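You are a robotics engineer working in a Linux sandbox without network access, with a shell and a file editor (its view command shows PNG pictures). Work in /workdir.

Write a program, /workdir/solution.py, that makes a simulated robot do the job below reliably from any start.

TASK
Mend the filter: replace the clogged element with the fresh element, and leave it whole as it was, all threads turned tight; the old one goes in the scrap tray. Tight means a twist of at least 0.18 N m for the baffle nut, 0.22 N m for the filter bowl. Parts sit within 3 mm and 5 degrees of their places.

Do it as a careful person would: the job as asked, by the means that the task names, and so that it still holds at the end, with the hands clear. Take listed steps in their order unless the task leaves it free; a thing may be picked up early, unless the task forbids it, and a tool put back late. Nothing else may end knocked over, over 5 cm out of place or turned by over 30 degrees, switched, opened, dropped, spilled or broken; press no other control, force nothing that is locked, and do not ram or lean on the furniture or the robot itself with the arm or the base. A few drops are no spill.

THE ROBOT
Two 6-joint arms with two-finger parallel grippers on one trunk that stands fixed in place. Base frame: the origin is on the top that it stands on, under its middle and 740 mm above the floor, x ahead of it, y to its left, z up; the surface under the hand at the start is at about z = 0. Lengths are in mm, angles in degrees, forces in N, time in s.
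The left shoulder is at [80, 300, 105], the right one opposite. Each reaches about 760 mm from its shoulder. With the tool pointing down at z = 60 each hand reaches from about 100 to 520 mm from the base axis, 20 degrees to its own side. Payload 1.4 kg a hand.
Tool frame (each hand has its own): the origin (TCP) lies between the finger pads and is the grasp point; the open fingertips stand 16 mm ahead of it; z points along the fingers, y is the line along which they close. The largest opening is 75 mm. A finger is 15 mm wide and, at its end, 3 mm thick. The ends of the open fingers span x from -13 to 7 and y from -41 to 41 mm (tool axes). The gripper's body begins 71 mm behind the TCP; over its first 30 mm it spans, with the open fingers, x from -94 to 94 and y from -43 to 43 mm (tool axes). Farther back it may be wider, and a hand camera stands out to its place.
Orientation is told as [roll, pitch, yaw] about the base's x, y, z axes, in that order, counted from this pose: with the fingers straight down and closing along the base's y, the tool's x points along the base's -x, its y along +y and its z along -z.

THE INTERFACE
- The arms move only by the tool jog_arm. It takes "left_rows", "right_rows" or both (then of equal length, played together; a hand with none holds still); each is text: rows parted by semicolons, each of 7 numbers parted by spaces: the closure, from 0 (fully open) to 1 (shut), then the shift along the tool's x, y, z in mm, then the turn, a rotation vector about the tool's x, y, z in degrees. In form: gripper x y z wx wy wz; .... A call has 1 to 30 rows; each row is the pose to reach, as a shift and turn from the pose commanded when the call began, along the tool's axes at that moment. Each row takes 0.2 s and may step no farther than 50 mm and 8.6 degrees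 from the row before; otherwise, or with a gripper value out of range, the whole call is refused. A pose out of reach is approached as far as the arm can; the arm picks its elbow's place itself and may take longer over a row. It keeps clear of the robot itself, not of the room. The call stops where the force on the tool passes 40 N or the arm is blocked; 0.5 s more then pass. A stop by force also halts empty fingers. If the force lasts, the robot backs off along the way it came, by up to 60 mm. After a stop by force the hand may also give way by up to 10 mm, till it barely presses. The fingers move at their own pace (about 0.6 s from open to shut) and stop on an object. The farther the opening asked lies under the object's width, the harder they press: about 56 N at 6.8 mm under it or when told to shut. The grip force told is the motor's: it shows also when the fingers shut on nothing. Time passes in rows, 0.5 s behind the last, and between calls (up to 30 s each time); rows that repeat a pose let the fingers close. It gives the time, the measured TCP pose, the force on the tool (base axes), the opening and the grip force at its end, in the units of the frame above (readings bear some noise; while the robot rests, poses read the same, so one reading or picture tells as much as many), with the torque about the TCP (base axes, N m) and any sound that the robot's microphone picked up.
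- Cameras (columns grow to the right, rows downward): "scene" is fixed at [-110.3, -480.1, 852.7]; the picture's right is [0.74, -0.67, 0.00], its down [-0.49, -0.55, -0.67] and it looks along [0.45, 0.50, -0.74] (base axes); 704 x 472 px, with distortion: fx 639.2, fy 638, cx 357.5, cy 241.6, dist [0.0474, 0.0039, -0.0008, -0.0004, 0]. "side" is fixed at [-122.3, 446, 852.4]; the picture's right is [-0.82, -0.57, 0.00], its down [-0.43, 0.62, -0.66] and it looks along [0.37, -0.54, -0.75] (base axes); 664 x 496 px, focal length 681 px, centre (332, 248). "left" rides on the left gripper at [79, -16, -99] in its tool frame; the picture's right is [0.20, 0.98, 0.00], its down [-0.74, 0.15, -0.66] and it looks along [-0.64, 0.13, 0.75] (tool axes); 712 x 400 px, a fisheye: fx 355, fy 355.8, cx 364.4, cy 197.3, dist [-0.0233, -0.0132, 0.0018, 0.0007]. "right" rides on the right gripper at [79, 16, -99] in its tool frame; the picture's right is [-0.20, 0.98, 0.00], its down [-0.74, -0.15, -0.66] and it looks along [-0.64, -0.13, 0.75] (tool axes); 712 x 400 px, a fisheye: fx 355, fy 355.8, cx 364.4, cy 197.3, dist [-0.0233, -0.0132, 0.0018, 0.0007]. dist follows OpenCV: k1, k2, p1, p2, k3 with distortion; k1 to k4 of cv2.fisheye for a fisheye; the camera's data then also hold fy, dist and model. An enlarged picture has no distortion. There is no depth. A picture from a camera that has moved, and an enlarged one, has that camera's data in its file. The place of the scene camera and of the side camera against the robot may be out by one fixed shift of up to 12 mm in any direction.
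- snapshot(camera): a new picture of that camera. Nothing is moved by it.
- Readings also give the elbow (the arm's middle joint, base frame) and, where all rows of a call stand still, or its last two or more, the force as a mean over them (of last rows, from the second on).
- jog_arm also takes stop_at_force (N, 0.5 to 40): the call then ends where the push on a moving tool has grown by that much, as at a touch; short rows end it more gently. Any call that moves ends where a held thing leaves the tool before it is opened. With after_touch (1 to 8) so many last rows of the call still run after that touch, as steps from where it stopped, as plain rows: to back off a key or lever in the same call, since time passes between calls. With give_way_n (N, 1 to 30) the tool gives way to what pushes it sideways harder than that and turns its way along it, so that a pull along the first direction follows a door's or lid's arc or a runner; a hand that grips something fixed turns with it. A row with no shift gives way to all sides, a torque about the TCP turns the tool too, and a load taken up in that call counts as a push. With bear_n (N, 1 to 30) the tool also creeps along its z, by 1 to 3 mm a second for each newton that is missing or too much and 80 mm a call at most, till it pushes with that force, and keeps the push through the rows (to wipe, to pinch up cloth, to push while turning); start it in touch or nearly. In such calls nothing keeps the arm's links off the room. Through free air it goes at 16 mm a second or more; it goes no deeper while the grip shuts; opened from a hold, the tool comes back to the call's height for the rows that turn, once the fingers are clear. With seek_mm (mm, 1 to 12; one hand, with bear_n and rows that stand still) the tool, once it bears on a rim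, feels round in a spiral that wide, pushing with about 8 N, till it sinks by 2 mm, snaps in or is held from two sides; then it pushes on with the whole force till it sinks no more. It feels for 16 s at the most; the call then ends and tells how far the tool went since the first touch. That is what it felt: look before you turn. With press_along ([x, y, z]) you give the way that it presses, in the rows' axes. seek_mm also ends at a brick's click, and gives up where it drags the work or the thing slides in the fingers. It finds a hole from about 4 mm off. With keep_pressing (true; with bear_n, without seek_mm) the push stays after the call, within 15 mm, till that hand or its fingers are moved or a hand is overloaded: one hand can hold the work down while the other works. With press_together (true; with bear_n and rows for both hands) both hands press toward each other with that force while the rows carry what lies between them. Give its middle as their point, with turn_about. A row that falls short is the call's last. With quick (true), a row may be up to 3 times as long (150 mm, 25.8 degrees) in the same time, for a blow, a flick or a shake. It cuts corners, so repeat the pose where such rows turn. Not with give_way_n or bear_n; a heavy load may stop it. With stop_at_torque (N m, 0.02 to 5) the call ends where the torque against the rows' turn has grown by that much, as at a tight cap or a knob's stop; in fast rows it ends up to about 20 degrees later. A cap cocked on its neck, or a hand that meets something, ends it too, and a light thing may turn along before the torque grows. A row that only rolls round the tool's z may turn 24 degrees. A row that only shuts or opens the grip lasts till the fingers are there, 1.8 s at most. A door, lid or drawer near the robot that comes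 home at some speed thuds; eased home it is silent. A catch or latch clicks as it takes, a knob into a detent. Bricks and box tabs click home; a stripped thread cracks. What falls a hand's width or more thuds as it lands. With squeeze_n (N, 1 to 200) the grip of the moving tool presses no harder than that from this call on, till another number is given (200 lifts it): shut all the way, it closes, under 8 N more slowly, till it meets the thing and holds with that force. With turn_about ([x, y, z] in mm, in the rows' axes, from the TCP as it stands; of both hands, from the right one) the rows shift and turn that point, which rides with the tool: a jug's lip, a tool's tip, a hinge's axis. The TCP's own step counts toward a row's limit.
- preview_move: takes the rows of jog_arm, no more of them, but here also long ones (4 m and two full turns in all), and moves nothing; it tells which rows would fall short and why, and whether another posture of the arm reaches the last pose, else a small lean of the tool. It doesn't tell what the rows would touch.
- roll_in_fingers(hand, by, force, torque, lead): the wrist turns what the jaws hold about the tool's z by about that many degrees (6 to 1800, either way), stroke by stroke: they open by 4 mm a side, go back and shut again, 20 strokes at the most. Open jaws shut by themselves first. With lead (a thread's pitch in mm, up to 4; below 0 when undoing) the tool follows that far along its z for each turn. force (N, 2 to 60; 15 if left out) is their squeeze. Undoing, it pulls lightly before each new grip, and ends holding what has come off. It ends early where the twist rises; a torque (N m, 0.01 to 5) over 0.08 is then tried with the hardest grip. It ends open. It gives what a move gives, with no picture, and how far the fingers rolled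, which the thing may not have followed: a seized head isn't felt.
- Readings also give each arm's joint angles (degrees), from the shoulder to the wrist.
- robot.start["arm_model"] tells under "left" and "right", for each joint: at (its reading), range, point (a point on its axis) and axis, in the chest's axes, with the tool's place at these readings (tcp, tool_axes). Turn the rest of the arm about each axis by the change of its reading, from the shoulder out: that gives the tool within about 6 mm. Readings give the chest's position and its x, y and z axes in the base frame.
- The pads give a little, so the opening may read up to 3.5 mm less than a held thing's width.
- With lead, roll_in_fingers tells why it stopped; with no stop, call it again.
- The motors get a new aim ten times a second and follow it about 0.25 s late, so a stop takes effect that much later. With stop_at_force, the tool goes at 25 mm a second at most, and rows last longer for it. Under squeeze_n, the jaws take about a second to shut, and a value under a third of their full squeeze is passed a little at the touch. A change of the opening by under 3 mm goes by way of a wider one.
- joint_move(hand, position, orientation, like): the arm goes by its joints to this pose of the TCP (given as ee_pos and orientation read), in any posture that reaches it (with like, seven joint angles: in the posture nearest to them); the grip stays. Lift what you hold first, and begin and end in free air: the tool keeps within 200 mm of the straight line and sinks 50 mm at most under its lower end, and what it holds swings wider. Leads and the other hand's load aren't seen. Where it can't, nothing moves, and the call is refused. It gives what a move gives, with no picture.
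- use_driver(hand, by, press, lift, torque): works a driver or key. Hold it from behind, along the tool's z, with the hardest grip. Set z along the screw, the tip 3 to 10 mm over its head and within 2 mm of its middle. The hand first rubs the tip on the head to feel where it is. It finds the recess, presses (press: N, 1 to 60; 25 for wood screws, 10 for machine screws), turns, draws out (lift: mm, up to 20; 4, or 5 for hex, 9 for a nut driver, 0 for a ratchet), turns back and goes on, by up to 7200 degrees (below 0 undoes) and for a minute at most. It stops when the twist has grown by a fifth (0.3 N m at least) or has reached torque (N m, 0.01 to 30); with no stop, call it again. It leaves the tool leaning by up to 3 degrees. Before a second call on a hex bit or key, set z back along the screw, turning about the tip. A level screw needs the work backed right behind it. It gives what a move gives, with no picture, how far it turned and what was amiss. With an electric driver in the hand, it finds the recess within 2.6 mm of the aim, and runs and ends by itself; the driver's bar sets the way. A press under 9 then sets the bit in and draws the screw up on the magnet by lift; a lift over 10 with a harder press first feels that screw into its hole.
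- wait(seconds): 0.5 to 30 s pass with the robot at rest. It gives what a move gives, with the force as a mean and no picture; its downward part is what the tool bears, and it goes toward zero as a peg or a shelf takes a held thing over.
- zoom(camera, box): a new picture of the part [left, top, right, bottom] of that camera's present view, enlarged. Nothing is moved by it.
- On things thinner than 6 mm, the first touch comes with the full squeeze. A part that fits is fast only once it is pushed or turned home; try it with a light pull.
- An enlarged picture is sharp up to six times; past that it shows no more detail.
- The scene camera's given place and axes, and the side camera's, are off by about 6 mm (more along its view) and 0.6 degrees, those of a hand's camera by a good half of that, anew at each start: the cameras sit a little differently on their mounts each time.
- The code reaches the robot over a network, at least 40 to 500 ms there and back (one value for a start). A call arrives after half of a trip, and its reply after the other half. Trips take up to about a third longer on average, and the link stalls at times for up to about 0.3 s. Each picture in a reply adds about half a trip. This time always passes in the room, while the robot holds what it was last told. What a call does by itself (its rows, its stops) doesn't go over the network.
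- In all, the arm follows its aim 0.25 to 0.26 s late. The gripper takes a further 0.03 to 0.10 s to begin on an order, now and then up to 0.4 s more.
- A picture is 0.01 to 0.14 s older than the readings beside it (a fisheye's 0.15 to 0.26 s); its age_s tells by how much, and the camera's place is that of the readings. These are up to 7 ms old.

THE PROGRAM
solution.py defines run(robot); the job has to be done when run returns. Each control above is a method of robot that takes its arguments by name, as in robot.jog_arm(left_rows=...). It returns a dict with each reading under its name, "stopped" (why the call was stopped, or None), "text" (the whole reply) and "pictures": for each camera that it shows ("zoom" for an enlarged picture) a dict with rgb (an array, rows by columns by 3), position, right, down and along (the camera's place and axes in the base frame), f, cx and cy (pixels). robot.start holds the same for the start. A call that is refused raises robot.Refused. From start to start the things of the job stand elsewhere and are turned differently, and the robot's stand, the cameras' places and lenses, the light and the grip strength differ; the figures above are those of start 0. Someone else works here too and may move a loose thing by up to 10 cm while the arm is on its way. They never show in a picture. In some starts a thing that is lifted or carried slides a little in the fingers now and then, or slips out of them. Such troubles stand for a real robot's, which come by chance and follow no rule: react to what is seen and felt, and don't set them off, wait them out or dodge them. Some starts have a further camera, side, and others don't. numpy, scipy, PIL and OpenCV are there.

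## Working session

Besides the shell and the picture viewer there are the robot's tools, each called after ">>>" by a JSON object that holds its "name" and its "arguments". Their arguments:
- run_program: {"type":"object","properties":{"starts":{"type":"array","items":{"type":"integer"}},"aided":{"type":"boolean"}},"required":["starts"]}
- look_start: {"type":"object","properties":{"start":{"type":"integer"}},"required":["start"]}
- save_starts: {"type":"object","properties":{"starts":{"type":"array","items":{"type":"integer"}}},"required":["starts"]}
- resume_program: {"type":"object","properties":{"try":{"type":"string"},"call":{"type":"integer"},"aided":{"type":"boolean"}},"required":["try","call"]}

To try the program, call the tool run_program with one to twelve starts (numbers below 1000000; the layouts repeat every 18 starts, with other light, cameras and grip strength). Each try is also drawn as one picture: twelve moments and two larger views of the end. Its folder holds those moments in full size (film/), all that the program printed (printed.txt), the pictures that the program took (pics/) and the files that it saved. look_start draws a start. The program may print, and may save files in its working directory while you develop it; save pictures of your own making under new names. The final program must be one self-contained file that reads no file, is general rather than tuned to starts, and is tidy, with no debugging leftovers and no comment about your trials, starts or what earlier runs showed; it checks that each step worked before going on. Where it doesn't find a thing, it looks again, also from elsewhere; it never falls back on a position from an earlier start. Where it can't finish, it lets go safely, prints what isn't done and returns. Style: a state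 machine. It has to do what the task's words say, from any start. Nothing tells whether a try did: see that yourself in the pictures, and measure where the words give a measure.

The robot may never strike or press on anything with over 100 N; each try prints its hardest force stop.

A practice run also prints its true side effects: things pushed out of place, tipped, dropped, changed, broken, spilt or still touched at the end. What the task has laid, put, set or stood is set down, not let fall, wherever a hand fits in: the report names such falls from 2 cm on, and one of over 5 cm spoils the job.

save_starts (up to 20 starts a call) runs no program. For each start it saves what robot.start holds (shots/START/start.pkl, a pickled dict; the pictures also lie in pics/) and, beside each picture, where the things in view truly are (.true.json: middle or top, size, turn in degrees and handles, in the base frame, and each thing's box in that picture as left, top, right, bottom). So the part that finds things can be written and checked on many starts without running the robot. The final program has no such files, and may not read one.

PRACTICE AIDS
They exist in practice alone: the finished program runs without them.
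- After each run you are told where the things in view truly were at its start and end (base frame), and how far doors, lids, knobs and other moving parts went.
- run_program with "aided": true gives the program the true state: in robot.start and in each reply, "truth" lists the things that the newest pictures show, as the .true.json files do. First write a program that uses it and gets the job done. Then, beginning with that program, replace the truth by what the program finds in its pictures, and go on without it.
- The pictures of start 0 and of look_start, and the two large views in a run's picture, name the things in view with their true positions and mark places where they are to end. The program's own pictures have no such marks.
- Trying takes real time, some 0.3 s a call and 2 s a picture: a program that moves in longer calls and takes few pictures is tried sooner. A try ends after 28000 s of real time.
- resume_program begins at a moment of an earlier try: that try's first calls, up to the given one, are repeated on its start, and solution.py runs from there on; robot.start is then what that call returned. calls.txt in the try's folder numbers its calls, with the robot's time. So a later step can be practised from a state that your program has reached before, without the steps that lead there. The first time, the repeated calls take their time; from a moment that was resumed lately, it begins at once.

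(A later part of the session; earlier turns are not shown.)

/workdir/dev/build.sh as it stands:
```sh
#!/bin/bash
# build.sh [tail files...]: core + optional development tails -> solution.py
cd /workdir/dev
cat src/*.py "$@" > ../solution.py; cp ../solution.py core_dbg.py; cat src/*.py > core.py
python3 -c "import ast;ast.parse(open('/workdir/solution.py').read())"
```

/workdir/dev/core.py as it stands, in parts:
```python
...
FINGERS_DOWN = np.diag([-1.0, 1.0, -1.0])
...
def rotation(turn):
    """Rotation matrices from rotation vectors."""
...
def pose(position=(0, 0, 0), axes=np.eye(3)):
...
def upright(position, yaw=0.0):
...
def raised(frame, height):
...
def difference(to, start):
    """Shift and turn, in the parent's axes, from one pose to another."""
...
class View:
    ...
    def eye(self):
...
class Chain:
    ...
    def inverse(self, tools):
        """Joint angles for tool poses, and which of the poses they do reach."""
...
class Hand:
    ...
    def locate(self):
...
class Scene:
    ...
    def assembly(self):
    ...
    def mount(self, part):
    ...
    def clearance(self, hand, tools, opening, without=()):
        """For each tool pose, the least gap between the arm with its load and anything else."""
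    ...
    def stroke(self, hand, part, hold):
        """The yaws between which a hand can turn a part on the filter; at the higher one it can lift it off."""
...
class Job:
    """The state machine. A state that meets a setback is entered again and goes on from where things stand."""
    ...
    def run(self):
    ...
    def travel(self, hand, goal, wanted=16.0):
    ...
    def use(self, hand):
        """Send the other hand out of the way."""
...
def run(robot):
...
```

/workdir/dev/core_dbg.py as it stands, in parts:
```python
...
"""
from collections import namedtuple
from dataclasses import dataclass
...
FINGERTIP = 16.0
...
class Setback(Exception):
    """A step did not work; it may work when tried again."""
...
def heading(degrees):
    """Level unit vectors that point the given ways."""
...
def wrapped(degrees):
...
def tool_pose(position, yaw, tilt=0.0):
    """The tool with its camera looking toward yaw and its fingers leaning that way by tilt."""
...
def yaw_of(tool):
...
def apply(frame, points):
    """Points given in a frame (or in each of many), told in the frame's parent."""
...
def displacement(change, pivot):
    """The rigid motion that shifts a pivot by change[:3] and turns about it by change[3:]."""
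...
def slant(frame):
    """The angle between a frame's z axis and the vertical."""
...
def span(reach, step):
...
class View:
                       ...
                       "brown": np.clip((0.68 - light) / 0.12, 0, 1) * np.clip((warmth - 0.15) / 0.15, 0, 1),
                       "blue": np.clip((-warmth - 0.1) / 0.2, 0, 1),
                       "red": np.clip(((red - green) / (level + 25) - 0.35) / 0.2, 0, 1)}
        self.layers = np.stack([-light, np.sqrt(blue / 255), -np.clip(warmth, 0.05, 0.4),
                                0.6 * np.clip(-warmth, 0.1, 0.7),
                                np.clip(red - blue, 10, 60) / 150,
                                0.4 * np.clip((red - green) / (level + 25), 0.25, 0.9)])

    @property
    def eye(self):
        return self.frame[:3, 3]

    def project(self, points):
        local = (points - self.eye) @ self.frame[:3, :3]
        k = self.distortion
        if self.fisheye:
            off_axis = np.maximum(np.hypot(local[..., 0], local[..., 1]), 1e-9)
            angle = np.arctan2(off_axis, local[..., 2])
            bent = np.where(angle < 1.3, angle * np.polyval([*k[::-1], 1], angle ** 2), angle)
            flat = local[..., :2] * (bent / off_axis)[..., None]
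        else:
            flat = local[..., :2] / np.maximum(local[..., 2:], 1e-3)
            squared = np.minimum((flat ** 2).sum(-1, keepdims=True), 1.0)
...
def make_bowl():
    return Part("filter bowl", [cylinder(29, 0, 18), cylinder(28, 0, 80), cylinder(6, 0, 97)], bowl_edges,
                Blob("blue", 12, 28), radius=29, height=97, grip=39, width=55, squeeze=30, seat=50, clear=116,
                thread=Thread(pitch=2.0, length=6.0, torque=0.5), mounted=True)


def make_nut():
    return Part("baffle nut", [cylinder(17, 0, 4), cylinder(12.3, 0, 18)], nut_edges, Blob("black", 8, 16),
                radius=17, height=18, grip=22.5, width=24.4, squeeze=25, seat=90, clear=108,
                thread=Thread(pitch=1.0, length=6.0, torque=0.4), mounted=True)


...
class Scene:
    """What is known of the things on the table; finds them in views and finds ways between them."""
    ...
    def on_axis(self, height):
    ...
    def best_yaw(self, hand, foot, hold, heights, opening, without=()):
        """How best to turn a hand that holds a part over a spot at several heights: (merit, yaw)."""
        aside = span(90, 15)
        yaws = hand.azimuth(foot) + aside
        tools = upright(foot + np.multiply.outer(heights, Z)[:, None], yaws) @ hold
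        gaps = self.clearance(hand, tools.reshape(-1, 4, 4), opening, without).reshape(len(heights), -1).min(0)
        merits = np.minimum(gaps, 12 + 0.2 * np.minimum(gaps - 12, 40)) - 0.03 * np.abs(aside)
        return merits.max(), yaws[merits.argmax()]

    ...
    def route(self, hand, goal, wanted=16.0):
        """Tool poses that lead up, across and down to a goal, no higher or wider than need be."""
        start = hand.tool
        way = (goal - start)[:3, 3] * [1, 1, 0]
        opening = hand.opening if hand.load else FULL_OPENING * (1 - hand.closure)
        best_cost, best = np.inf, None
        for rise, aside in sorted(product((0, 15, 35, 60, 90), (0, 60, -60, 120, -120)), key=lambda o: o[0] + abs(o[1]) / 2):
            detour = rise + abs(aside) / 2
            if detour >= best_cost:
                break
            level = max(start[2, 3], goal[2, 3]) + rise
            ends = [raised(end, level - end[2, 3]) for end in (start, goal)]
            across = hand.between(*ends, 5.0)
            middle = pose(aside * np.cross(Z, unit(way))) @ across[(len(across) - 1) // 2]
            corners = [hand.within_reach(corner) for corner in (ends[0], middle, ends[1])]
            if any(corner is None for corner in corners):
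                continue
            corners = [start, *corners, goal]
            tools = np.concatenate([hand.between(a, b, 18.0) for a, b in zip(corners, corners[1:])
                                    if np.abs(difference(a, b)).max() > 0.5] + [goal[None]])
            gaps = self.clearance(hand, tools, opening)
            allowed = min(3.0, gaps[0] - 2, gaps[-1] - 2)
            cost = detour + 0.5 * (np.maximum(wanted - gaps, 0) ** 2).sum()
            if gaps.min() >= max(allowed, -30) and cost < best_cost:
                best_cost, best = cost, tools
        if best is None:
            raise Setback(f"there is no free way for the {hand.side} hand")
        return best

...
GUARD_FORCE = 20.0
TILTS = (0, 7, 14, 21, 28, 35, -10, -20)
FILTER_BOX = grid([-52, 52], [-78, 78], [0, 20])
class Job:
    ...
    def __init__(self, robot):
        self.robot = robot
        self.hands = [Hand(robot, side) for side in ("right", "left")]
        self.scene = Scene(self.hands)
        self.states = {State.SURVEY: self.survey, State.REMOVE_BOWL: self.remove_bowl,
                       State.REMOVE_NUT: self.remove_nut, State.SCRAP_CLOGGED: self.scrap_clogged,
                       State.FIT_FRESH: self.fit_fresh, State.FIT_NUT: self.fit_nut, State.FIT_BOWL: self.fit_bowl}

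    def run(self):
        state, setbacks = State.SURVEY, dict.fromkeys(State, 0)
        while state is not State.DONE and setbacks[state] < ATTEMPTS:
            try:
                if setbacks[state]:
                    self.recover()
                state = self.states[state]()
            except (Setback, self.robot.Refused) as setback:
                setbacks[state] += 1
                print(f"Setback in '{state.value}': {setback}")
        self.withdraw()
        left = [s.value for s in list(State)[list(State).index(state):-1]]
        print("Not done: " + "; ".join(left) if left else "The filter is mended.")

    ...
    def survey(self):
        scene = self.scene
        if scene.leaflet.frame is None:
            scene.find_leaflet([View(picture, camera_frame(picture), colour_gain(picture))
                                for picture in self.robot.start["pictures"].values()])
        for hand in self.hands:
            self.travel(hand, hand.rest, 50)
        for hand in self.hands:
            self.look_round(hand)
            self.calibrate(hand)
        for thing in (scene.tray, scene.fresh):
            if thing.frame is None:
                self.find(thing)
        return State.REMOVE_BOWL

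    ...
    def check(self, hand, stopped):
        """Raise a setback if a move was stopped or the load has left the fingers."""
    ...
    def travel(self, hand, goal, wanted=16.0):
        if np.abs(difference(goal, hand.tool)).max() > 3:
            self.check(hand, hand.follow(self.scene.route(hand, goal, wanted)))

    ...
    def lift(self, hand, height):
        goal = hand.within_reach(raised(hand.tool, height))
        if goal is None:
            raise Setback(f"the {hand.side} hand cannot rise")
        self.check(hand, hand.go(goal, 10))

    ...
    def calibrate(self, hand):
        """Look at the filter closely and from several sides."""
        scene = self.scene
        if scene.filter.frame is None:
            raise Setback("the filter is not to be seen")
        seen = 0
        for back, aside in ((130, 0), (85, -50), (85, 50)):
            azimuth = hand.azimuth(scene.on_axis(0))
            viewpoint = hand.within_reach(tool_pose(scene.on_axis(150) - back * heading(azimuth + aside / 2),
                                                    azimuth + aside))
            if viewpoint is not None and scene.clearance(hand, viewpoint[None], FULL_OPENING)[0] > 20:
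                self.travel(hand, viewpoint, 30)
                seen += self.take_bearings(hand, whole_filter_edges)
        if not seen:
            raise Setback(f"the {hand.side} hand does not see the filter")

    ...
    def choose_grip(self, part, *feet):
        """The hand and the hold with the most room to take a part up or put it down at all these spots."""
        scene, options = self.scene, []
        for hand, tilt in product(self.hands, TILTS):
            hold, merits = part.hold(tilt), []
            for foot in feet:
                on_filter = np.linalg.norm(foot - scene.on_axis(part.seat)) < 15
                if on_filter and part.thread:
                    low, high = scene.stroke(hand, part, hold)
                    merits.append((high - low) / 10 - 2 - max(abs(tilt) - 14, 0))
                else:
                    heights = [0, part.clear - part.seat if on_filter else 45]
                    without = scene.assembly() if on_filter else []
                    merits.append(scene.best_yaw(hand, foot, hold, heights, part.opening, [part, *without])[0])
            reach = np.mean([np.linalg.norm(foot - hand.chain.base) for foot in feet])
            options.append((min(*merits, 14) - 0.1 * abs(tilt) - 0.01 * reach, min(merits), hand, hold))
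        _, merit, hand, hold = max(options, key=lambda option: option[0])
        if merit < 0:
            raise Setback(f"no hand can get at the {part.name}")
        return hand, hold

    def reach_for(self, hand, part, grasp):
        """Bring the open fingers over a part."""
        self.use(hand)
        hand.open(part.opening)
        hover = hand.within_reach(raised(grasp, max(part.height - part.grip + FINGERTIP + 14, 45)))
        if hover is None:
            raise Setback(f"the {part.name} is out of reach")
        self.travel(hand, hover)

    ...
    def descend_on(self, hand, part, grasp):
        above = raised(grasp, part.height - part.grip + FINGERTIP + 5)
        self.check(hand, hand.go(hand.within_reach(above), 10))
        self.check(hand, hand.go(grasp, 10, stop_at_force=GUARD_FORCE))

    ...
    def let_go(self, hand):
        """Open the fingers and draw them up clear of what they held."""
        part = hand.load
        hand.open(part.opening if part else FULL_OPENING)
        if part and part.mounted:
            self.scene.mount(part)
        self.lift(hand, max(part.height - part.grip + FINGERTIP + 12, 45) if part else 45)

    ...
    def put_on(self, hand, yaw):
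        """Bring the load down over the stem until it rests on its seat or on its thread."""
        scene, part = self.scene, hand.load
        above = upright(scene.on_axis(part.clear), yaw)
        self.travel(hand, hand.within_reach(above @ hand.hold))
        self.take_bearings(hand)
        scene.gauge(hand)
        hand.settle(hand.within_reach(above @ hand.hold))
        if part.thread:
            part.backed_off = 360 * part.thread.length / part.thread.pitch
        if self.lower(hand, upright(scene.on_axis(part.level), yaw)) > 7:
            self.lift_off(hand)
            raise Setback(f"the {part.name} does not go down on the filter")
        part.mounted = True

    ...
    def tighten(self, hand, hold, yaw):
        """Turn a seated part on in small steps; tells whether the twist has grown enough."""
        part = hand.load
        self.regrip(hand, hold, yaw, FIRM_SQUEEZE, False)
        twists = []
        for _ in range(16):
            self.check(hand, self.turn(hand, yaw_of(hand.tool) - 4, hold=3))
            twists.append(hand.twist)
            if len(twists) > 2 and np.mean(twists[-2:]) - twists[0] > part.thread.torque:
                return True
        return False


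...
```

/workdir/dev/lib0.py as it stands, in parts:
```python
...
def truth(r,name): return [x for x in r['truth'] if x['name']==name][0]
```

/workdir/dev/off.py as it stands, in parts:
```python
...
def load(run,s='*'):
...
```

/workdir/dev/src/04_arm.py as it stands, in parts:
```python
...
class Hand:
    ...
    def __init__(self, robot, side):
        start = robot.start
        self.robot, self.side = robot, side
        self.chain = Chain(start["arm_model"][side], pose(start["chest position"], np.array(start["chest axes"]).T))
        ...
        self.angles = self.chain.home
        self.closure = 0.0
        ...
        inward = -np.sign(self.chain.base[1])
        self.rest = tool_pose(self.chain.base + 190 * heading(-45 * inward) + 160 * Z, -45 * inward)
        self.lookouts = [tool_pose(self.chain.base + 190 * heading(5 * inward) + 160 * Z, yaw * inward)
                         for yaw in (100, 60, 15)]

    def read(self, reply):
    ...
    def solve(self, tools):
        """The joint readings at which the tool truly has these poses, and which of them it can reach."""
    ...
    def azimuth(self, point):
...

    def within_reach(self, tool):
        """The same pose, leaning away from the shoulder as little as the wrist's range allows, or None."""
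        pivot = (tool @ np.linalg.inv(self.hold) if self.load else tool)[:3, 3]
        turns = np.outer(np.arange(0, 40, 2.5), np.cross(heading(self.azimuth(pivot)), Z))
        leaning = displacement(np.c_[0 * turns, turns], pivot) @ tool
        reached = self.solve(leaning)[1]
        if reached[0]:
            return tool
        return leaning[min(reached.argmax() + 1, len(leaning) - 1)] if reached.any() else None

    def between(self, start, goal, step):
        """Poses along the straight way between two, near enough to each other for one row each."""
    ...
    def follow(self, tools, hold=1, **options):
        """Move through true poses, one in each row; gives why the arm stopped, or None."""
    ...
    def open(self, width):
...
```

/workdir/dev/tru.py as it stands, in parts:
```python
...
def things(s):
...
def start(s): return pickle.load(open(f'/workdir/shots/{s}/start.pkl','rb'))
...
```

```bash
cd /workdir/dev; grep -v truth ../runs/019_start1/log.txt | cut -c1-130 | sed -n '8,45p'; cat ../runs/019_start1/calls.txt | tail -3; ls -la --time-style=full-iso ../runs/019_start1 | head
```

```text
32 stroke t 473.9 p [  0.3  -2.7 114. ] lean [ 0.4 -0.3] yaw -39 F [-1.0, -2.1, -0.5] M [0.2, -0.28, 0.09] w 24.7 25.1 q4 77 q6 70
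36 stroke t 488.9 p [  1.5  -3.5 114.9] lean [ 0.3 -0.3] yaw -39 F [1.6, -0.5, 0.3] M [0.19, -0.11, 0.05] w 23.5 21.8 q4 78 q6 70 
40 stroke t 503.9 p [  0.7  -2.5 112. ] lean [ 0.3 -0.3] yaw -39 F [3.1, -0.7, -0.6] M [0.28, -0.2, 0.06] w 24.8 24.7 q4 77 q6 70 
44 stroke t 518.0 p [  1.1  -3.1 114.1] lean [ 0.6 -0.3] yaw -39 F [0.3, -1.8, 0.5] M [0.03, 0.0, 0.06] w 23.4 22.6 q4 77 q6 71 
48 stroke t 532.1 p [  1.4  -2.7 112.1] lean [ 0.4 -0.3] yaw -39 F [5.3, 1.0, 0.8] M [-0.01, 0.19, 0.07] w 24.6 23.0 q4 77 q6 71 
52 stroke t 546.7 p [  1.1  -3.6 111.2] lean [ 0.1 -0.8] yaw -39 F [2.2, 0.3, -0.3] M [0.19, -0.13, 0.01] w 23.6 21.1 q4 77 q6 70 
56 stroke t 556.5 p [  0.1   1.8 115.3] lean [0.5 1.3] yaw 98 F [-0.3, 0.5, 1.3] M [0.05, -0.13, -0.07] w 24.2 23.5 q4 77 q6 -52 s
STATE {'F': [280.0, -110.0, 0.0], 'CR': [0.0426, -0.05697, 0.00653], 'Ct': [-278.35, 118.76, -10.71], 'Rm': [-0.51448, -0.63147, 1
0 M [0.12, -0.21, 0.04] q6 -53.0 w 24.5 51.0 None
1 M [-0.12, -0.07, 0.26] q6 -50.8 w 24.5 50.8 None
2 M [0.0, -0.21, 0.14] q6 -48.4 w 24.5 51.1 None
3 M [0.01, -0.15, 0.23] q6 -45.8 w 24.5 51.1 None
4 M [-0.04, -0.23, 0.26] q6 -43.2 w 24.5 51.2 None
5 M [-0.02, -0.11, 0.28] q6 -40.6 w 24.5 51.0 None
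6 M [0.03, -0.13, 0.33] q6 -38.4 w 24.5 50.7 None
7 M [0.08, -0.48, 0.42] q6 -36.0 w 24.5 50.8 None
8 M [-0.02, -0.22, 0.44] q6 -33.7 w 24.5 51.2 None
9 M [-0.02, -0.15, 0.53] q6 -31.5 w 24.5 51.2 None
10 M [-0.06, -0.25, 0.58] q6 -29.2 w 24.5 51.0 None
11 M [-0.11, -0.38, 0.72] q6 -26.9 w 24.5 50.9 None
12 M [-0.1, -0.22, 0.71] q6 -24.5 w 24.5 51.6 None
13 M [-0.15, -0.23, 0.72] q6 -22.0 w 24.5 51.1 None
14 M [-0.08, -0.33, 0.83] q6 -19.7 w 24.5 50.9 None
15 M [-0.05, -0.36, 0.87] q6 -17.4 w 24.6 50.5 None
16 M [0.11, -0.17, 0.8] q6 -14.7 w 24.4 50.8 None
17 M [0.01, -0.23, 0.74] q6 -11.3 w 24.6 50.8 None
18 M [0.01, -0.27, 0.64] q6 -8.6 w 24.6 51.3 None
19 M [-0.12, -0.32, 0.6] q6 -5.6 w 24.6 51.4 None
20 M [-0.15, -0.38, 0.58] q6 -2.5 w 24.8 51.2 None
21 M [0.04, -0.05, 0.46] q6 0.6 w 24.3 50.8 None
22 M [0.19, 0.0, 0.32] q6 4.0 w 24.2 50.8 None
23 M [-0.01, -0.23, 0.29] q6 7.3 w 23.7 50.7 None
24 M [-0.04, -0.16, 0.21] q6 10.1 w 23.3 51.0 None
25 M [-0.02, 0.18, 0.29] q6 12.2 w 23.1 51.4 None
26 M [0.03, -0.07, 0.52] q6 13.6 w 22.9 50.6 None
27 M [-0.11, -0.19, 0.74] q6 14.8 w 23.2 50.8 None
28 M [-0.3, -0.12, 0.89] q6 16.3 w 23.3 50.9 None
29 M [-0.17, -0.16, 0.94] q6 18.6 w 23.3 50.5 None
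280 599.9 s jog_arm
281 601.0 s jog_arm
282 602.2 s jog_arm
total 1416
drwxr-xr-x  3 agent agent    4096 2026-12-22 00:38:36.106841323 +0000 .
drwxr-xr-x 36 agent agent    4096 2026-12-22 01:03:06.966892016 +0000 ..
-rw-r--r--  1 agent agent    5426 1970-01-01 00:00:00.000000000 +0000 calls.txt
drwxr-xr-x  2 agent agent    4096 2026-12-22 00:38:36.066841322 +0000 film
-rw-r--r--  1 agent agent 1393250 1970-01-01 00:00:00.000000000 +0000 film.png
-rw-r--r--  1 agent agent       5 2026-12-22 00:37:57.748506763 +0000 log.pkl
-rw-r--r--  1 agent agent    6619 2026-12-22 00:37:57.747759733 +0000 log.txt
-rw-r--r--  1 agent agent       0 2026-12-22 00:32:08.602144529 +0000 printed.txt
-rw-r--r--  1 agent agent   16406 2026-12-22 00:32:07.346717437 +0000 solution.py
```

```bash
cd /workdir/dev; cat > mock.py <<'E'
import sys,time
from off import *
import core
class Ref(Exception): pass
class Mock:
    Refused=Ref
    def __init__(s,n):
        s.start=start(n); s.r={k:v for k,v in s.start.items() if k not in('pictures','arm_model')}; s.r['stopped']=None; s.t=0; s.n=0; s.worst=[]
    def jog_arm(s,**kw):
        side='left' if 'left_rows' in kw else 'right'; h=[h for h in s.job.hands if h.side==side][0]
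        rows=np.array([[float(v) for v in r.split()] for r in kw[side+'_rows'].split(';')]); assert len(rows)<=30
        P=np.concatenate([np.eye(4)[None],pose(rows[:,1:4],rotation(rows[:,4:]))]); d=difference(P[1:],P[:-1])
        if np.linalg.norm(d[:,:3],axis=1).max()>50 or np.linalg.norm(d[:,3:],axis=1).max()>8.6: raise Ref('row too long %s'%np.linalg.norm(d[:,3:],axis=1).round(1))
        T=h.reading@P[-1]; s.t+=0.2*len(rows)+0.9; s.n+=1; r=s.r; r['stopped']=None
        q,ok=h.chain.inverse(h.reading@P[1:])
        if not ok.all() or (q<h.chain.limits[:,0]).any() or (q>h.chain.limits[:,1]).any(): print('   LIMIT',side,s.state,q.min(0).round(),q.max(0).round())
        if 'bear_n' in kw and not rows[:,1:].any(): T=raised(T,-4)
        if 'stop_at_torque' in kw and h.load.backed_off<100: r['stopped']='torque'
        r[side+'_moment']=[0,0,r[side+'_moment'][2]+0.1 if len(rows)==4 else 0]
        r[side+'_ee_pos']=T[:3,3]; r[side+'_orientation']=Rotation.from_matrix(T[:3,:3]@FINGERS_DOWN).as_euler('xyz',degrees=True)
        if rows[0,0]>0.99:
            if r[side+'_gripper_width']!=getattr(h,'w',None):
                tcp=h.tool[:3,3]; p=min([p for p in s.job.scene.parts if p.frame is not None],key=lambda p:np.linalg.norm(p.frame[:3,3]+p.grip*Z-tcp)); h.w=r[side+'_gripper_width']=p.width
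        else: r[side+'_gripper_width']=75*(1-rows[0,0])
        return dict(r)
def go(n,seed=0,verbose=False):
    m=Mock(n); J=m.job=Job(m); S=J.scene; T=things(n); rng=np.random.default_rng(seed)
    g=lambda k,yaw=0:upright([*T[k]['centre'][:2],0],yaw)
    S.leaflet.frame=g('leaflet',T['leaflet']['yaw']+90); notes=[]
    def look_round(h):
        J.use(h)
        for l in h.lookouts[::-1]+h.lookouts: J.travel(h,l,40)
        S.filter.frame=g('filter bowl'); S.tray.frame=g('scrap tray'); S.fresh.frame=g('fresh element')
        for p in S.assembly()[1:]: S.mount(p)
        if seed: h.errors[:9]=rng.normal(size=9)*[*[1.7]*6,5,5,3]; h.locate()
    J.look_round=look_round; J.take_bearings=lambda *a:True; J.look_at=lambda *a:True; S.gauge=lambda h:True
    J.comes_up=lambda h,pull=12: m.state.startswith('REM') and h.load.backed_off>=360*6/h.load.thread.pitch
    for k,f in list(J.states.items()):
        def w(k=k,f=f): m.state=k.name; return f()
        J.states[k]=w
    cg=J.choose_grip
    def choose(p,*a):
        h,hold=cg(p,*a); notes.append('%s:%s%.0f'%(p.name.split()[p.name[0] in'fb' and p.name[1]!='r'][:3],h.side[0],np.degrees(np.arcsin(hold[0,2])))+(' %.0f'%np.diff(S.stroke(h,p,hold))[0] if p.thread else '')); return h,hold
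    J.choose_grip=choose; rt=S.route
    def route(h,goal,wanted=16.):
        t=rt(h,goal,wanted); c=S.clearance(h,t,h.opening); m.worst.append((round(c.min()),m.state,h.side[0])); return t
    S.route=route
    t=time.time(); J.run(); print(n,' | '.join(notes),'calls',m.n,'t %.0f'%m.t,'cpu %.0f'%(time.time()-t),sorted(m.worst)[:3],'park',[p.frame[:2,3].round() for p in()])
if __name__=='__main__':
    for n in eval(sys.argv[1]): go(n,int(sys.argv[2]) if len(sys.argv)>2 else 0)
E
python3 mock.py 'range(4)'
```

```text
Setback in 'find the filter, the scrap tray and the fresh element': there is no free way for the right hand
Setback in 'find the filter, the scrap tray and the fresh element': there is no free way for the right hand
Setback in 'find the filter, the scrap tray and the fresh element': there is no free way for the right hand
Setback in 'find the filter, the scrap tray and the fresh element': there is no free way for the right hand
Setback in 'find the filter, the scrap tray and the fresh element': there is no free way for the right hand
Not done: find the filter, the scrap tray and the fresh element; take the filter bowl off; take the baffle nut off; put the clogged element in the scrap tray; put the fresh element in; screw the baffle nut on tight; screw the filter bowl on tight
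0  calls 17 t 60 cpu 9 [(42, 'SURVEY', 'r'), (46, 'SURVEY', 'r'), (50, 'SURVEY', 'r')] park []
Setback in 'find the filter, the scrap tray and the fresh element': there is no free way for the right hand
Setback in 'find the filter, the scrap tray and the fresh element': there is no free way for the right hand
Setback in 'find the filter, the scrap tray and the fresh element': there is no free way for the right hand
Setback in 'find the filter, the scrap tray and the fresh element': there is no free way for the right hand
Setback in 'find the filter, the scrap tray and the fresh element': there is no free way for the right hand
Not done: find the filter, the scrap tray and the fresh element; take the filter bowl off; take the baffle nut off; put the clogged element in the scrap tray; put the fresh element in; screw the baffle nut on tight; screw the filter bowl on tight
1  calls 17 t 60 cpu 9 [(42, 'SURVEY', 'r'), (50, 'SURVEY', 'r'), (50, 'SURVEY', 'r')] park []
Setback in 'find the filter, the scrap tray and the fresh element': there is no free way for the right hand
Setback in 'find the filter, the scrap tray and the fresh element': there is no free way for the right hand
Setback in 'find the filter, the scrap tray and the fresh element': there is no free way for the right hand
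Setback in 'find the filter, the scrap tray and the fresh element': there is no free way for the right hand
Setback in 'find the filter, the scrap tray and the fresh element': there is no free way for the right hand
Not done: find the filter, the scrap tray and the fresh element; take the filter bowl off; take the baffle nut off; put the clogged element in the scrap tray; put the fresh element in; screw the baffle nut on tight; screw the filter bowl on tight
2  calls 18 t 62 cpu 11 [(-24, 'SURVEY', 'l'), (42, 'SURVEY', 'r'), (50, 'SURVEY', 'r')] park []
Setback in 'find the filter, the scrap tray and the fresh element': there is no free way for the right hand
Setback in 'find the filter, the scrap tray and the fresh element': there is no free way for the right hand
Setback in 'find the filter, the scrap tray and the fresh element': there is no free way for the right hand
Setback in 'find the filter, the scrap tray and the fresh element': there is no free way for the right hand
Setback in 'find the filter, the scrap tray and the fresh element': there is no free way for the right hand
Not done: find the filter, the scrap tray and the fresh element; take the filter bowl off; take the baffle nut off; put the clogged element in the scrap tray; put the fresh element in; screw the baffle nut on tight; screw the filter bowl on tight
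3  calls 18 t 62 cpu 13 [(23, 'SURVEY', 'l'), (31, 'SURVEY', 'r'), (42, 'SURVEY', 'r')] park []
```

```bash
cd /workdir/dev; python3 - <<'E'
from mock import *
m=Mock(0); J=Job(m); h=J.hands[0]
print('max z for straight down by yaw offset')
for r in (110,130,150,190,250,300,340,380,420,460,500,540):
    out=[]
    for a,t in ((0,0),(45,0),(80,0),(100,0),(0,10),(0,20),(0,30),(0,-15)):
        zs=np.arange(20,260,5.); T=tool_pose(h.chain.base+r*X+zs[:,None]*Z,np.full(len(zs),a*1.),t); ok=h.solve(T)[1]
        out.append('%3d-%3d'%(zs[ok].min(),zs[ok].max()) if ok.any() else '   -   ')
    print(r,out)
E
```

```text
max z for straight down by yaw offset
110 [' 20-140', ' 20-135', ' 20-125', ' 20-115', ' 20-160', ' 30-185', ' 50-220', ' 20-115']
130 [' 20-150', ' 20-145', ' 20-135', ' 20-125', ' 20-175', ' 25-200', ' 45-235', ' 20-120']
150 [' 20-155', ' 20-155', ' 20-145', ' 20-140', ' 20-185', ' 20-215', ' 40-250', ' 20-120']
190 [' 20-165', ' 20-165', ' 20-160', ' 20-155', ' 20-195', ' 20-235', ' 25-255', ' 20-120']
250 [' 20-165', ' 20-165', ' 20-165', ' 20-165', ' 20-205', ' 20-245', ' 20-255', ' 20-105']
300 [' 20-155', ' 20-160', ' 20-165', ' 20-165', ' 20-200', ' 20-250', ' 20-255', ' 20- 85']
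340 [' 20-140', ' 20-145', ' 20-155', ' 20-160', ' 20-190', ' 20-245', ' 20-255', ' 20- 55']
380 [' 20-115', ' 20-125', ' 20-140', ' 20-145', ' 20-175', ' 20-230', ' 20-255', '   -   ']
420 [' 20- 80', ' 20- 95', ' 20-110', ' 20-125', ' 20-150', ' 20-210', ' 20-255', '   -   ']
460 [' 20- 25', ' 20- 45', ' 20- 75', ' 20- 90', ' 20-110', ' 20-180', ' 20-240', '   -   ']
500 ['   -   ', '   -   ', '   -   ', ' 20- 40', ' 20- 40', ' 20-130', ' 20-200', '   -   ']
540 ['   -   ', '   -   ', '   -   ', '   -   ', '   -   ', ' 20- 50', ' 20-145', '   -   ']
```

```bash
cd /workdir/dev; python3 - <<'E'
from mock import *
import mock
old=Scene.route
def route(s,h,goal,wanted=16.):
    try: return old(s,h,goal,wanted)
    except Setback:
        print(h.tool[:3,3],yaw_of(h.tool),goal[:3,3],yaw_of(goal),180-slant(goal))
        t=h.between(h.tool,goal,18); print(s.clearance(h,t,75), h.solve(t)[0].round()); raise SystemExit
Scene.route=route
go(0)
E
```

```text
[ 249.4 -283.5  160. ] 60.00019056898583 [ 249.4 -283.5  160. ] -260.0 0.0
[  98.2  103.1  101.9  101.6 -100.  -100. ] [[ 15. -12. 107.  85.  90. -51.]
 [ 16. -13. 108.  85.  90. -57.]
 [ 17. -14. 109.  85.  90. -63.]
 [ 18. -15. 110.  85.  90. -69.]
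 [ 18. -16. 110.  86.  90. -75.]
 [ 18. -17. 111.  86.  90. -82.]]
```

```bash
cd /workdir/dev; cat > ed.py <<'E'
import glob
def sub(a,b,n=1):
    fs=[f for f in glob.glob('/workdir/dev/src/*.py') if a in open(f).read()]
    assert len(fs)==1,(fs,a)
    s=open(fs[0]).read(); assert n!=1 or s.count(a)==1,('many',a); open(fs[0],'w').write(s.replace(a,b))
def cut(a,z,b):
    "replace from a up to (not including) z"
    fs=[f for f in glob.glob('/workdir/dev/src/*.py') if a in open(f).read()]
    assert len(fs)==1,(fs,a)
    s=open(fs[0]).read(); assert s.count(a)==1,('many',a); i=s.index(a); j=s.index(z,i+1) if z else len(s); open(fs[0],'w').write(s[:i]+b+s[j:])
E
python3 - <<'E'
from ed import *
sub("190 * heading(-45 * inward) + 160 * Z","200 * heading(-45 * inward) + 145 * Z")
sub("190 * heading(5 * inward) + 160 * Z","200 * heading(5 * inward) + 145 * Z")
cut("    def within_reach(self, tool):","    def between(",'''    def within_reach(self, tool):
        """The same pose, leaning away from the shoulder no more than the wrist's range calls for."""
        pivot = (tool @ np.linalg.inv(self.hold) if self.load else tool)[:3, 3]
        turns = np.outer(np.arange(0, 40, 1.5), np.cross(heading(self.azimuth(pivot)), Z))
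        leaning = displacement(np.c_[0 * turns, turns], pivot) @ tool
        reached = self.solve(leaning)[1] & self.solve(raised(leaning, 5))[1]
        return leaning[reached.argmax()]

''')
sub('''            corners = [hand.within_reach(corner) for corner in (ends[0], middle, ends[1])]
            if any(corner is None for corner in corners):
                continue
            corners = [start, *corners, goal]
''','''            corners = [start, *(hand.within_reach(corner) for corner in (ends[0], middle, ends[1])), goal]
''')
sub('''        if np.abs(difference(goal, hand.tool)).max() > 3:
            self.check(hand, hand.follow(self.scene.route(hand, goal, wanted)))''','''        goal = hand.within_reach(goal)
        if np.abs(difference(goal, hand.tool)).max() > 3:
            self.check(hand, hand.follow(self.scene.route(hand, goal, wanted)))''')
sub('''        goal = hand.within_reach(raised(hand.tool, height))
        if goal is None:
            raise Setback(f"the {hand.side} hand cannot rise")
        self.check(hand, hand.go(goal, 10))''','''        self.check(hand, hand.go(hand.within_reach(raised(hand.tool, height)), 10))''')
sub("if viewpoint is not None and scene","if scene")
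sub('''        hover = hand.within_reach(raised(grasp, max(part.height - part.grip + FINGERTIP + 14, 45)))
        if hover is None:
            raise Setback(f"the {part.name} is out of reach")
        self.travel(hand, hover)''','''        self.travel(hand, raised(grasp, part.lift))''')
sub("self.travel(hand, hand.within_reach(above @ hand.hold))","self.travel(hand, above @ hand.hold)")
sub("max(part.height - part.grip + FINGERTIP + 12, 45) if part else 45","part.lift if part else 45")
sub('''    @property
    def level(self):''','''    @property
    def lift(self):
        """How far over its grip the open fingers are well clear of it."""
        return max(self.height - self.grip + FINGERTIP, 45)

    @property
    def level(self):''')
sub("above = raised(grasp, part.height - part.grip + FINGERTIP + 5)","above = raised(grasp, 0.7 * part.lift)")
E
./build.sh; (python3 mock.py 'range(0,18,2)' > m0.txt 2>&1 & python3 mock.py 'range(1,18,2)' > m1.txt 2>&1; wait); cat m0.txt m1.txt | cut -c1-260 | uniq
```

```text
The filter is mended.
0 bow:r0 160 | nut:r0 160 | clo:l14 | fre:r0 | nut:r0 160 | bow:r0 160 calls 275 t 810 cpu 24 [(12, 'REMOVE_BOWL', 'r'), (14, 'FIT_BOWL', 'r'), (14, 'FIT_FRESH', 'r')] park []
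The filter is mended.
2 bow:r0 160 | nut:r0 160 | clo:l0 | fre:r35 | nut:r0 160 | bow:r0 160 calls 280 t 821 cpu 32 [(-24, 'SURVEY', 'l'), (9, 'REMOVE_BOWL', 'r'), (14, 'FIT_BOWL', 'r')] park []
The filter is mended.
4 bow:r0 160 | nut:r0 160 | clo:r7 | fre:r0 | nut:r0 160 | bow:r0 160 calls 273 t 798 cpu 26 [(14, 'FIT_BOWL', 'r'), (14, 'FIT_FRESH', 'r'), (14, 'FIT_NUT', 'r')] park []
The filter is mended.
6 bow:r14 160 | nut:r0 160 | clo:l0 | fre:r0 | nut:r0 160 | bow:r14 160 calls 275 t 809 cpu 23 [(14, 'FIT_BOWL', 'r'), (14, 'FIT_FRESH', 'r'), (14, 'FIT_NUT', 'r')] park []
The filter is mended.
8 bow:r14 160 | nut:r0 160 | clo:l0 | fre:r0 | nut:r0 160 | bow:r14 160 calls 275 t 809 cpu 21 [(14, 'FIT_BOWL', 'r'), (14, 'FIT_FRESH', 'r'), (14, 'FIT_NUT', 'r')] park []
The filter is mended.
10 bow:r0 160 | nut:r0 160 | clo:l0 | fre:r0 | nut:r0 160 | bow:r0 160 calls 277 t 812 cpu 30 [(14, 'FIT_BOWL', 'r'), (14, 'FIT_FRESH', 'r'), (14, 'FIT_NUT', 'r')] park []
The filter is mended.
12 bow:l0 160 | nut:l0 160 | clo:l0 | fre:r0 | nut:l0 160 | bow:l0 160 calls 274 t 802 cpu 26 [(11, 'SCRAP_CLOGGED', 'l'), (14, 'FIT_BOWL', 'l'), (14, 'FIT_FRESH', 'r')] park []
The filter is mended.
14 bow:r0 160 | nut:r0 160 | clo:l14 | fre:r0 | nut:r0 160 | bow:r0 160 calls 275 t 809 cpu 23 [(12, 'REMOVE_BOWL', 'r'), (14, 'FIT_BOWL', 'r'), (14, 'FIT_FRESH', 'r')] park []
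The filter is mended.
16 bow:r0 160 | nut:r0 160 | clo:r14 | fre:r0 | nut:r0 160 | bow:r0 160 calls 271 t 790 cpu 22 [(14, 'FIT_BOWL', 'r'), (14, 'FIT_FRESH', 'r'), (14, 'FIT_NUT', 'r')] park []
The filter is mended.
1 bow:r0 160 | nut:r0 160 | clo:r14 | fre:r0 | nut:r0 160 | bow:r0 160 calls 271 t 791 cpu 23 [(14, 'FIT_BOWL', 'r'), (14, 'FIT_FRESH', 'r'), (14, 'FIT_NUT', 'r')] park []
The filter is mended.
3 bow:r14 160 | nut:r0 160 | clo:l0 | fre:r0 | nut:r0 160 | bow:r14 160 calls 275 t 812 cpu 28 [(14, 'FIT_BOWL', 'r'), (14, 'FIT_FRESH', 'r'), (14, 'FIT_NUT', 'r')] park []
The filter is mended.
5 bow:r14 160 | nut:r0 160 | clo:l0 | fre:r0 | nut:r0 160 | bow:r14 160 calls 275 t 809 cpu 22 [(14, 'FIT_BOWL', 'r'), (14, 'FIT_FRESH', 'r'), (14, 'FIT_NUT', 'r')] park []
The filter is mended.
7 bow:r0 160 | nut:r0 160 | clo:r14 | fre:r0 | nut:r0 160 | bow:r0 160 calls 271 t 790 cpu 23 [(14, 'FIT_BOWL', 'r'), (14, 'FIT_FRESH', 'r'), (14, 'FIT_NUT', 'r')] park []
The filter is mended.
9 bow:r14 160 | nut:r0 160 | clo:l0 | fre:r0 | nut:r0 160 | bow:r14 160 calls 274 t 808 cpu 24 [(14, 'FIT_BOWL', 'r'), (14, 'FIT_FRESH', 'r'), (14, 'FIT_NUT', 'r')] park []
Setback in 'put the fresh element in': there is no free way for the right hand
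Not done: put the fresh element in; screw the baffle nut on tight; screw the filter bowl on tight
11 bow:r0 160 | nut:r0 160 | clo:l0 | fre:r-10 | fre:r-10 | fre:r-10 | fre:r-10 | fre:r-10 calls 144 t 425 cpu 36 [(13, 'REMOVE_BOWL', 'r'), (15, 'REMOVE_BOWL', 'r'), (15, 'REMOVE_NUT', 'r')] park []
The filter is mended.
13 bow:r0 160 | nut:r0 160 | clo:r14 | fre:r0 | nut:r0 160 | bow:r0 160 calls 271 t 792 cpu 23 [(11, 'FIT_NUT', 'r'), (14, 'FIT_BOWL', 'r'), (14, 'FIT_FRESH', 'r')] park []
The filter is mended.
15 bow:r0 160 | nut:r0 160 | clo:l7 | fre:r0 | nut:r0 160 | bow:r0 160 calls 277 t 813 cpu 26 [(13, 'REMOVE_BOWL', 'r'), (14, 'FIT_BOWL', 'r'), (14, 'FIT_FRESH', 'r')] park []
The filter is mended.
17 bow:r0 160 | nut:r0 160 | clo:l14 | fre:l35 | nut:r0 160 | bow:r0 160 calls 275 t 813 cpu 26 [(9, 'FIT_FRESH', 'l'), (11, 'FIT_FRESH', 'l'), (14, 'FIT_BOWL', 'r')] park []
```

```bash
cd /workdir/dev; cat > t20.py <<'E'
from mock import *
for n in (11,17,2):
    m=Mock(n); J=Job(m); S=J.scene; T=things(n); g=lambda k,yaw=0:upright([*T[k]['centre'][:2],0],yaw)
    S.leaflet.frame=g('leaflet',T['leaflet']['yaw']+90); S.filter.frame=g('filter bowl'); S.tray.frame=g('scrap tray'); S.fresh.frame=g('fresh element'); p=S.fresh; foot=p.frame[:3,3]
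    print('layout',n,span(105,15))
    for h in J.hands:
        for t in (-20,-10,0,14,28,35,42):
            yaws=h.azimuth(foot)+span(105,15); tools=upright(foot+np.array([0,45.])[:,None,None]*Z,yaws)@p.hold(t)
            c=S.clearance(h,tools.reshape(-1,4,4),p.opening,[p]).reshape(2,-1).min(0)
            if c.max()>-5: print('  ',h.side,t,c.round().astype(int),h.solve(tools[0,c.argmax()][None])[0].round())
E
python3 t20.py
```

```text
layout 11 [-105  -90  -75  -60  -45  -30  -15    0   15   30   45   60   75   90  105]
   right -20 [  4  12  17   6  -4 -11  -4  -1  -4 -11  -4   6  17  12   4] [[  1. -12. 144.  64.  78.  37.]]
   right -10 [  4   8  15   5 -12 -24 -17 -17 -17 -23 -12   5  15   8   4] [[ 66. -23. 147.  63.  97. -45.]]
   right 0 [  5   8   8   5 -12 -32 -32 -32 -32 -32 -12   5   8   8   5] [[ 17. -32. 149.  63.  90.  55.]]
   right 14 [  5   8   4   2 -11 -34 -33 -39 -33 -34 -11   2   4   8   5] [[ 37. -38. 150.  68. 104.  90.]]
   right 28 [-100 -100    4   -6  -11 -100 -100 -100 -100 -100  -11   -6    4 -100 -100] [[ 61. -36. 151.  71. 118. 100.]]
   left 28 [-100 -100 -100 -100   14    3    1   -3   -2   -9  -21 -100 -100 -100 -100] [[ 77.  55.  47.  59.  69. -45.]]
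   left 35 [-100 -100 -100   25    3    4    3    4    1   -2  -20  -40 -100 -100 -100] [[ 75.  57.  44.  63.  58. -62.]]
   left 42 [-100 -100 -100   12    1   -7   -2   -7    6    3  -14  -38 -100 -100 -100] [[ 72.  52.  54.  55.  52. -62.]]
layout 17 [-105  -90  -75  -60  -45  -30  -15    0   15   30   45   60   75   90  105]
   right -20 [-13  -4  -1 -10 -12 -19 -15 -14 -15 -19 -12 -10  -1  -4 -13] [[ 71. -16. 147.  66. 101. -33.]]
   right -10 [-13 -10  -1  -9 -20 -22 -17 -31 -17 -22 -20  -9  -1 -10 -13] [[ -2. -27. 149.  65.  83.  41.]]
   left 35 [-100 -100 -100 -100    8    2   -5  -14  -17  -21  -40 -100 -100 -100 -100] [[ 77.  54.  51.  52.  64. -44.]]
   left 42 [-100 -100 -100 -100   17   13    6   -4  -13  -15  -32 -100 -100 -100 -100] [[ 75.  48.  63.  39.  58. -43.]]
layout 2 [-105  -90  -75  -60  -45  -30  -15    0   15   30   45   60   75   90  105]
   right -20 [-12  -3   5   2  -5 -12 -22 -33 -42 -67 -71 -49 -34 -24 -14] [[ 69.  11. 121.  60.  74.  52.]]
   right -10 [-20  -3   5  -4  -4  -8 -18 -30 -36 -57 -73 -62 -52 -37 -22] [[ 74.   4. 125.  56.  81.  59.]]
   right 0 [-20  -2  -3  -4  -4  -8 -19 -22 -31 -43 -55 -62 -58 -48 -36] [[ 80.  -4. 130.  54.  90.  79.]]
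   right 28 [-100  -47  -36  -24  -12   -4   -4    0    8   16   17   13    2   -4 -100] [[ 81. -16. 141.  38.  68. -50.]]
   right 35 [-100  -43  -28  -14   -2   -2   -1    8   14   25   25   23    8   -7 -100] [[ 80. -25. 149.  28.  68. -35.]]
   right 42 [-100 -100  -16   -7   -1   -1 -100 -100 -100   16   25   19    2 -100 -100] [[ 71. -22. 148.  32.  53. -57.]]
   left -20 [ -50  -55  -61 -100 -100 -100 -100 -100 -100 -100 -100 -100  -12   -3    6] [[ 74.  23. 104.  53.  70.  89.]]
   left -10 [ -70  -70  -67  -63  -56 -100 -100 -100 -100 -100  -18  -19  -21   -3    5] [[ 79.  22. 102.  55.  80.  93.]]
   left 0 [-52 -50 -52 -48 -40 -31 -25 -18 -20 -19 -19 -15 -21  -2  -3] [[83. 24. 96. 59. 90. 83.]]
   left 28 [-100   -4   -4   -4   -4  -12  -15  -18  -28  -39  -45  -49  -54  -53 -100] [[ 85.  13. 112.  36.  69. -47.]]
```

```bash
cd /workdir/dev; python3 - <<'E'
from ed import *
sub("TILTS = (0, 7, 14, 21, 28, 35, -10, -20)","TILTS = (0, 7, 14, 21, 28, 35, 42)")
sub("aside = span(90, 15)","aside = span(90, 10)")
sub("""options.append((min(*merits, 14) - 0.1 * abs(tilt) - 0.01 * reach, min(merits), hand, hold))
        _, merit, hand, hold = max(options, key=lambda option: option[0])
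""","""penalty = 0.09 * tilt + 0.008 * reach + 3 * self.failures[part, hand, tilt]
            options.append((min(*merits, 14) - penalty, min(merits), hand, tilt))
        _, merit, hand, tilt = max(options, key=lambda option: option[0])
        self.last_grip = part, hand, tilt
""")
sub("""at the {part.name}")
        return hand, hold""","""at the {part.name}")
        return hand, part.hold(tilt)""")
sub("max(abs(tilt) - 14, 0)","max(tilt - 14, 0)")
sub("        self.scene = Scene(self.hands)\n","        self.scene = Scene(self.hands)\n        self.last_grip, self.failures = None, Counter()\n")
sub("                setbacks[state] += 1\n","                setbacks[state] += 1\n                self.failures[self.last_grip] += 1\n")
sub("from collections import namedtuple","from collections import Counter, namedtuple")
sub("np.mean(twists[-2:]) - twists[0] > part.thread.torque","np.mean(twists[-2:]) - np.mean(twists[:2]) > part.thread.torque")
sub("length=6.0, torque=0.5","length=6.0, torque=0.32")
sub("length=6.0, torque=0.4","length=6.0, torque=0.26")
E
cat > trace.py <<'E'


# ---- development only
import pickle, time, traceback
np.set_printoptions(suppress=True, precision=1, linewidth=220)
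def say(*a):
    with open('log.txt','a') as f: print(*a,file=f)
_print=print
class Spy:
    """records pictures and the truth"""
    def __init__(s,robot):
        s.robot=robot; s.start=robot.start; s.Refused=robot.Refused; s.last=robot.start; s.shots=[]; s.n=0; s.truth={}; s.note(robot.start); s.job=None; s.stack=[]
    def note(s,r):
        for t in r.get('truth',[]):
            if 'centre' in t: s.truth[t['name']]=t
    def __getattr__(s,name):
        def call(**kw):
            r=getattr(s.robot,name)(**kw); s.n+=1; s.note(r)
            if 'right_ee_pos' in r: s.last=r
            if name in('snapshot','zoom'):
                p=dict(r['pictures']['zoom' if name=='zoom' else kw['camera']]); p['png']=cv2.imencode('.png',p.pop('rgb'))[1]; J=s.job
                s.shots.append(dict(n=s.n,cam=kw['camera'],pic=p,stack=list(s.stack),truth=dict(s.truth),hands={h.side:dict(tool=h.tool,mount=h.mount,gain=h.gain,errors=h.errors.copy(),spread=h.spread.copy(),reading=h.reading,opening=h.opening,hold=h.hold,load=h.load and h.load.name) for h in J.hands},frames={t.name:t.frame for t in J.scene.things}))
            elif r.get('stopped'): say('     !',s.n,r['stopped'][:110])
            extra=[l for l in r.get('text','').split('\n') if 'sound' in l or 'hear' in l]
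            if extra: say('     sound',s.n,extra)
            return r
        return call
    def save(s): pickle.dump(dict(shots=s.shots),open('log.pkl','wb'))
def run(robot):
    spy=Spy(robot); J=spy.job=Job(spy); S=J.scene; t0=time.process_time()
    def rel(name):
        t=spy.truth.get(name); F=spy.F
        return None if t is None or F is None else '%s t%s'%(np.array(t['centre'],float)-F,t.get('tilt'))
    spy.F=np.array([*spy.truth['filter bowl']['centre'][:2],0.]) if 'filter bowl' in spy.truth else None
    def mine(t):
        return None if t.frame is None or S.filter.frame is None else '%s t%.0f'%(apply(t.frame,[getattr(t,'height',0)/2*Z])[0]-S.on_axis(0),slant(t.frame))
    def hs(h):
        p=h.tool[:3,3]-(S.on_axis(0) if S.filter.frame is not None else 0)
        return '%s%s y%.0f l%.0f w%.1f F%s Mz%.2f'%(h.side[0].upper(),p,wrapped(yaw_of(h.tool)),180-slant(h.tool),h.opening,np.array(spy.last[h.side+'_ft_force']).round().astype(int),h.twist)
    def brief(v):
        if isinstance(v,Thing): return v.name.split()[v.name[:2] in('fi','ba','sc') and ' ' in v.name]
        if isinstance(v,(bool,np.bool_,str)): return str(v)[:30]
        if isinstance(v,(int,float)): return '%.1f'%v
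        if isinstance(v,Fit): return 'q%.2f n%d'%(v.quality,v.count)
        return ''
    fits=[]; fe=fit_edges
    def fit(*a,**k):
        f=fe(*a,**k); fits.append(f); return f
    globals()['fit_edges']=fit
    def wrap(o,name):
        f=getattr(o,name)
        def g(*a,**k):
            spy.stack.append(name); h=next((x for x in a if isinstance(x,Hand)),o if isinstance(o,Hand) else None); th=next((x for x in a if isinstance(x,Thing)),h and h.load); before=h and h.tool; hold=h and h.hold; del fits[:]; out='!'
            try:
                out=f(*a,**k); return out
            finally:
                spy.stack.pop(); line=[spy.n,'%.0fs'%spy.last['clock'],name,brief(th),brief(out)]
                if name=='choose_grip': line+=[J.last_grip[1].side,J.last_grip[2]]
                if name=='find_fingers': line+=[h.mount[:3,3]]
                elif h: line+=[hs(h)]
                if name=='correct': line+=['d',difference(h.tool,before)]
                if name in('gauge','grip') and h.load: line+=['hold',h.hold[:3,3],'%.0f %.0f'%tuple(np.degrees(h.hold[:2,2]))]
                if name in('correct','gauge','look_at','spot') and fits: line+=[brief(fits[-1])]
                if name in('gauge','look_at','spot') and th: line+=['me',mine(th),'true',rel(th.name)]
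                if name=='turn' and th: line+=['b%.0f'%th.backed_off]
                say(*line)
        setattr(o,name,g)
    for n in 'choose_grip look_at find grip lift lower turn comes_up tighten let_go'.split(): wrap(J,n)
    for n in 'correct gauge spot'.split(): wrap(S,n)
    for h in J.hands: wrap(h,'find_fingers')
    for k,f in list(J.states.items()):
        def w(k=k,f=f):
            say('==',k.name,spy.n,'cpu %.0f'%(time.process_time()-t0)); spy.stack=[k.name]
            try: return f()
            except (Setback,spy.Refused) as e: say('SETBACK',spy.n,e); raise
        J.states[k]=w
    try: J.run()
    except Exception: say(traceback.format_exc()); _print('CRASH')
    finally: say('END',spy.n,spy.last['clock']); spy.save()
E
./build.sh trace.py; python3 mock.py '[11,17,2]'
```

```text
The filter is mended.
11 bow:r0 160 | nut:r0 160 | clo:l0 | fre:r0 | nut:r0 160 | bow:r0 160 calls 276 t 809 cpu 22 [(13, 'FIT_FRESH', 'r'), (13, 'REMOVE_BOWL', 'r'), (14, 'FIT_BOWL', 'r')] park []
The filter is mended.
17 bow:r0 160 | nut:r0 160 | clo:l14 | fre:l42 | nut:r0 160 | bow:r0 160 calls 273 t 809 cpu 21 [(14, 'FIT_BOWL', 'r'), (14, 'FIT_FRESH', 'l'), (14, 'FIT_NUT', 'r')] park []
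The filter is mended.
2 bow:r0 160 | nut:r0 160 | clo:l0 | fre:r35 | nut:r0 160 | bow:r0 160 calls 276 t 814 cpu 28 [(-24, 'SURVEY', 'l'), (9, 'REMOVE_BOWL', 'r'), (14, 'FIT_BOWL', 'r')] park []
```

>>> {"name": "run_program", "arguments": {"starts": [0], "aided": true}}

```text
start 0: the program ran to its end; ended at 1097 s after 458 calls; force stops 0; side effects: none; picture: runs/024_start0/film.png
truly, at the start (base frame, mm): fresh element middle [205.0, 34.0, 20.0], turned 14.0 degrees; baffle nut middle [280.0, -60.0, 99.0], turned -90.0 degrees; filter bowl middle [280.0, -60.0, 99.0], turned -90.0 degrees; clogged element middle [280.0, -60.0, 70.0], turned -90.0 degrees; scrap tray top [290.0, 160.0, 4.0], turned -90.0 degrees; leaflet middle [521.0, -170.0, 133.0], turned -87.0 degrees; scrap tray middle [290.0, 160.0, 13.0], turned -90.0 degrees
truly, at the end (base frame, mm): fresh element middle [280.0, -60.0, 70.0], turned 17.0 degrees; baffle nut middle [280.0, -60.0, 99.0], turned -78.0 degrees; filter bowl middle [280.0, -60.0, 99.0], turned -81.0 degrees; clogged element middle [289.0, 160.0, 24.0], turned -62.0 degrees; scrap tray top [290.0, 160.0, 4.0], turned -90.0 degrees; scrap tray middle [290.0, 160.0, 13.0], turned -90.0 degrees; leaflet middle [521.0, -170.0, 133.0], turned -87.0 degrees
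The filter is mended.
```

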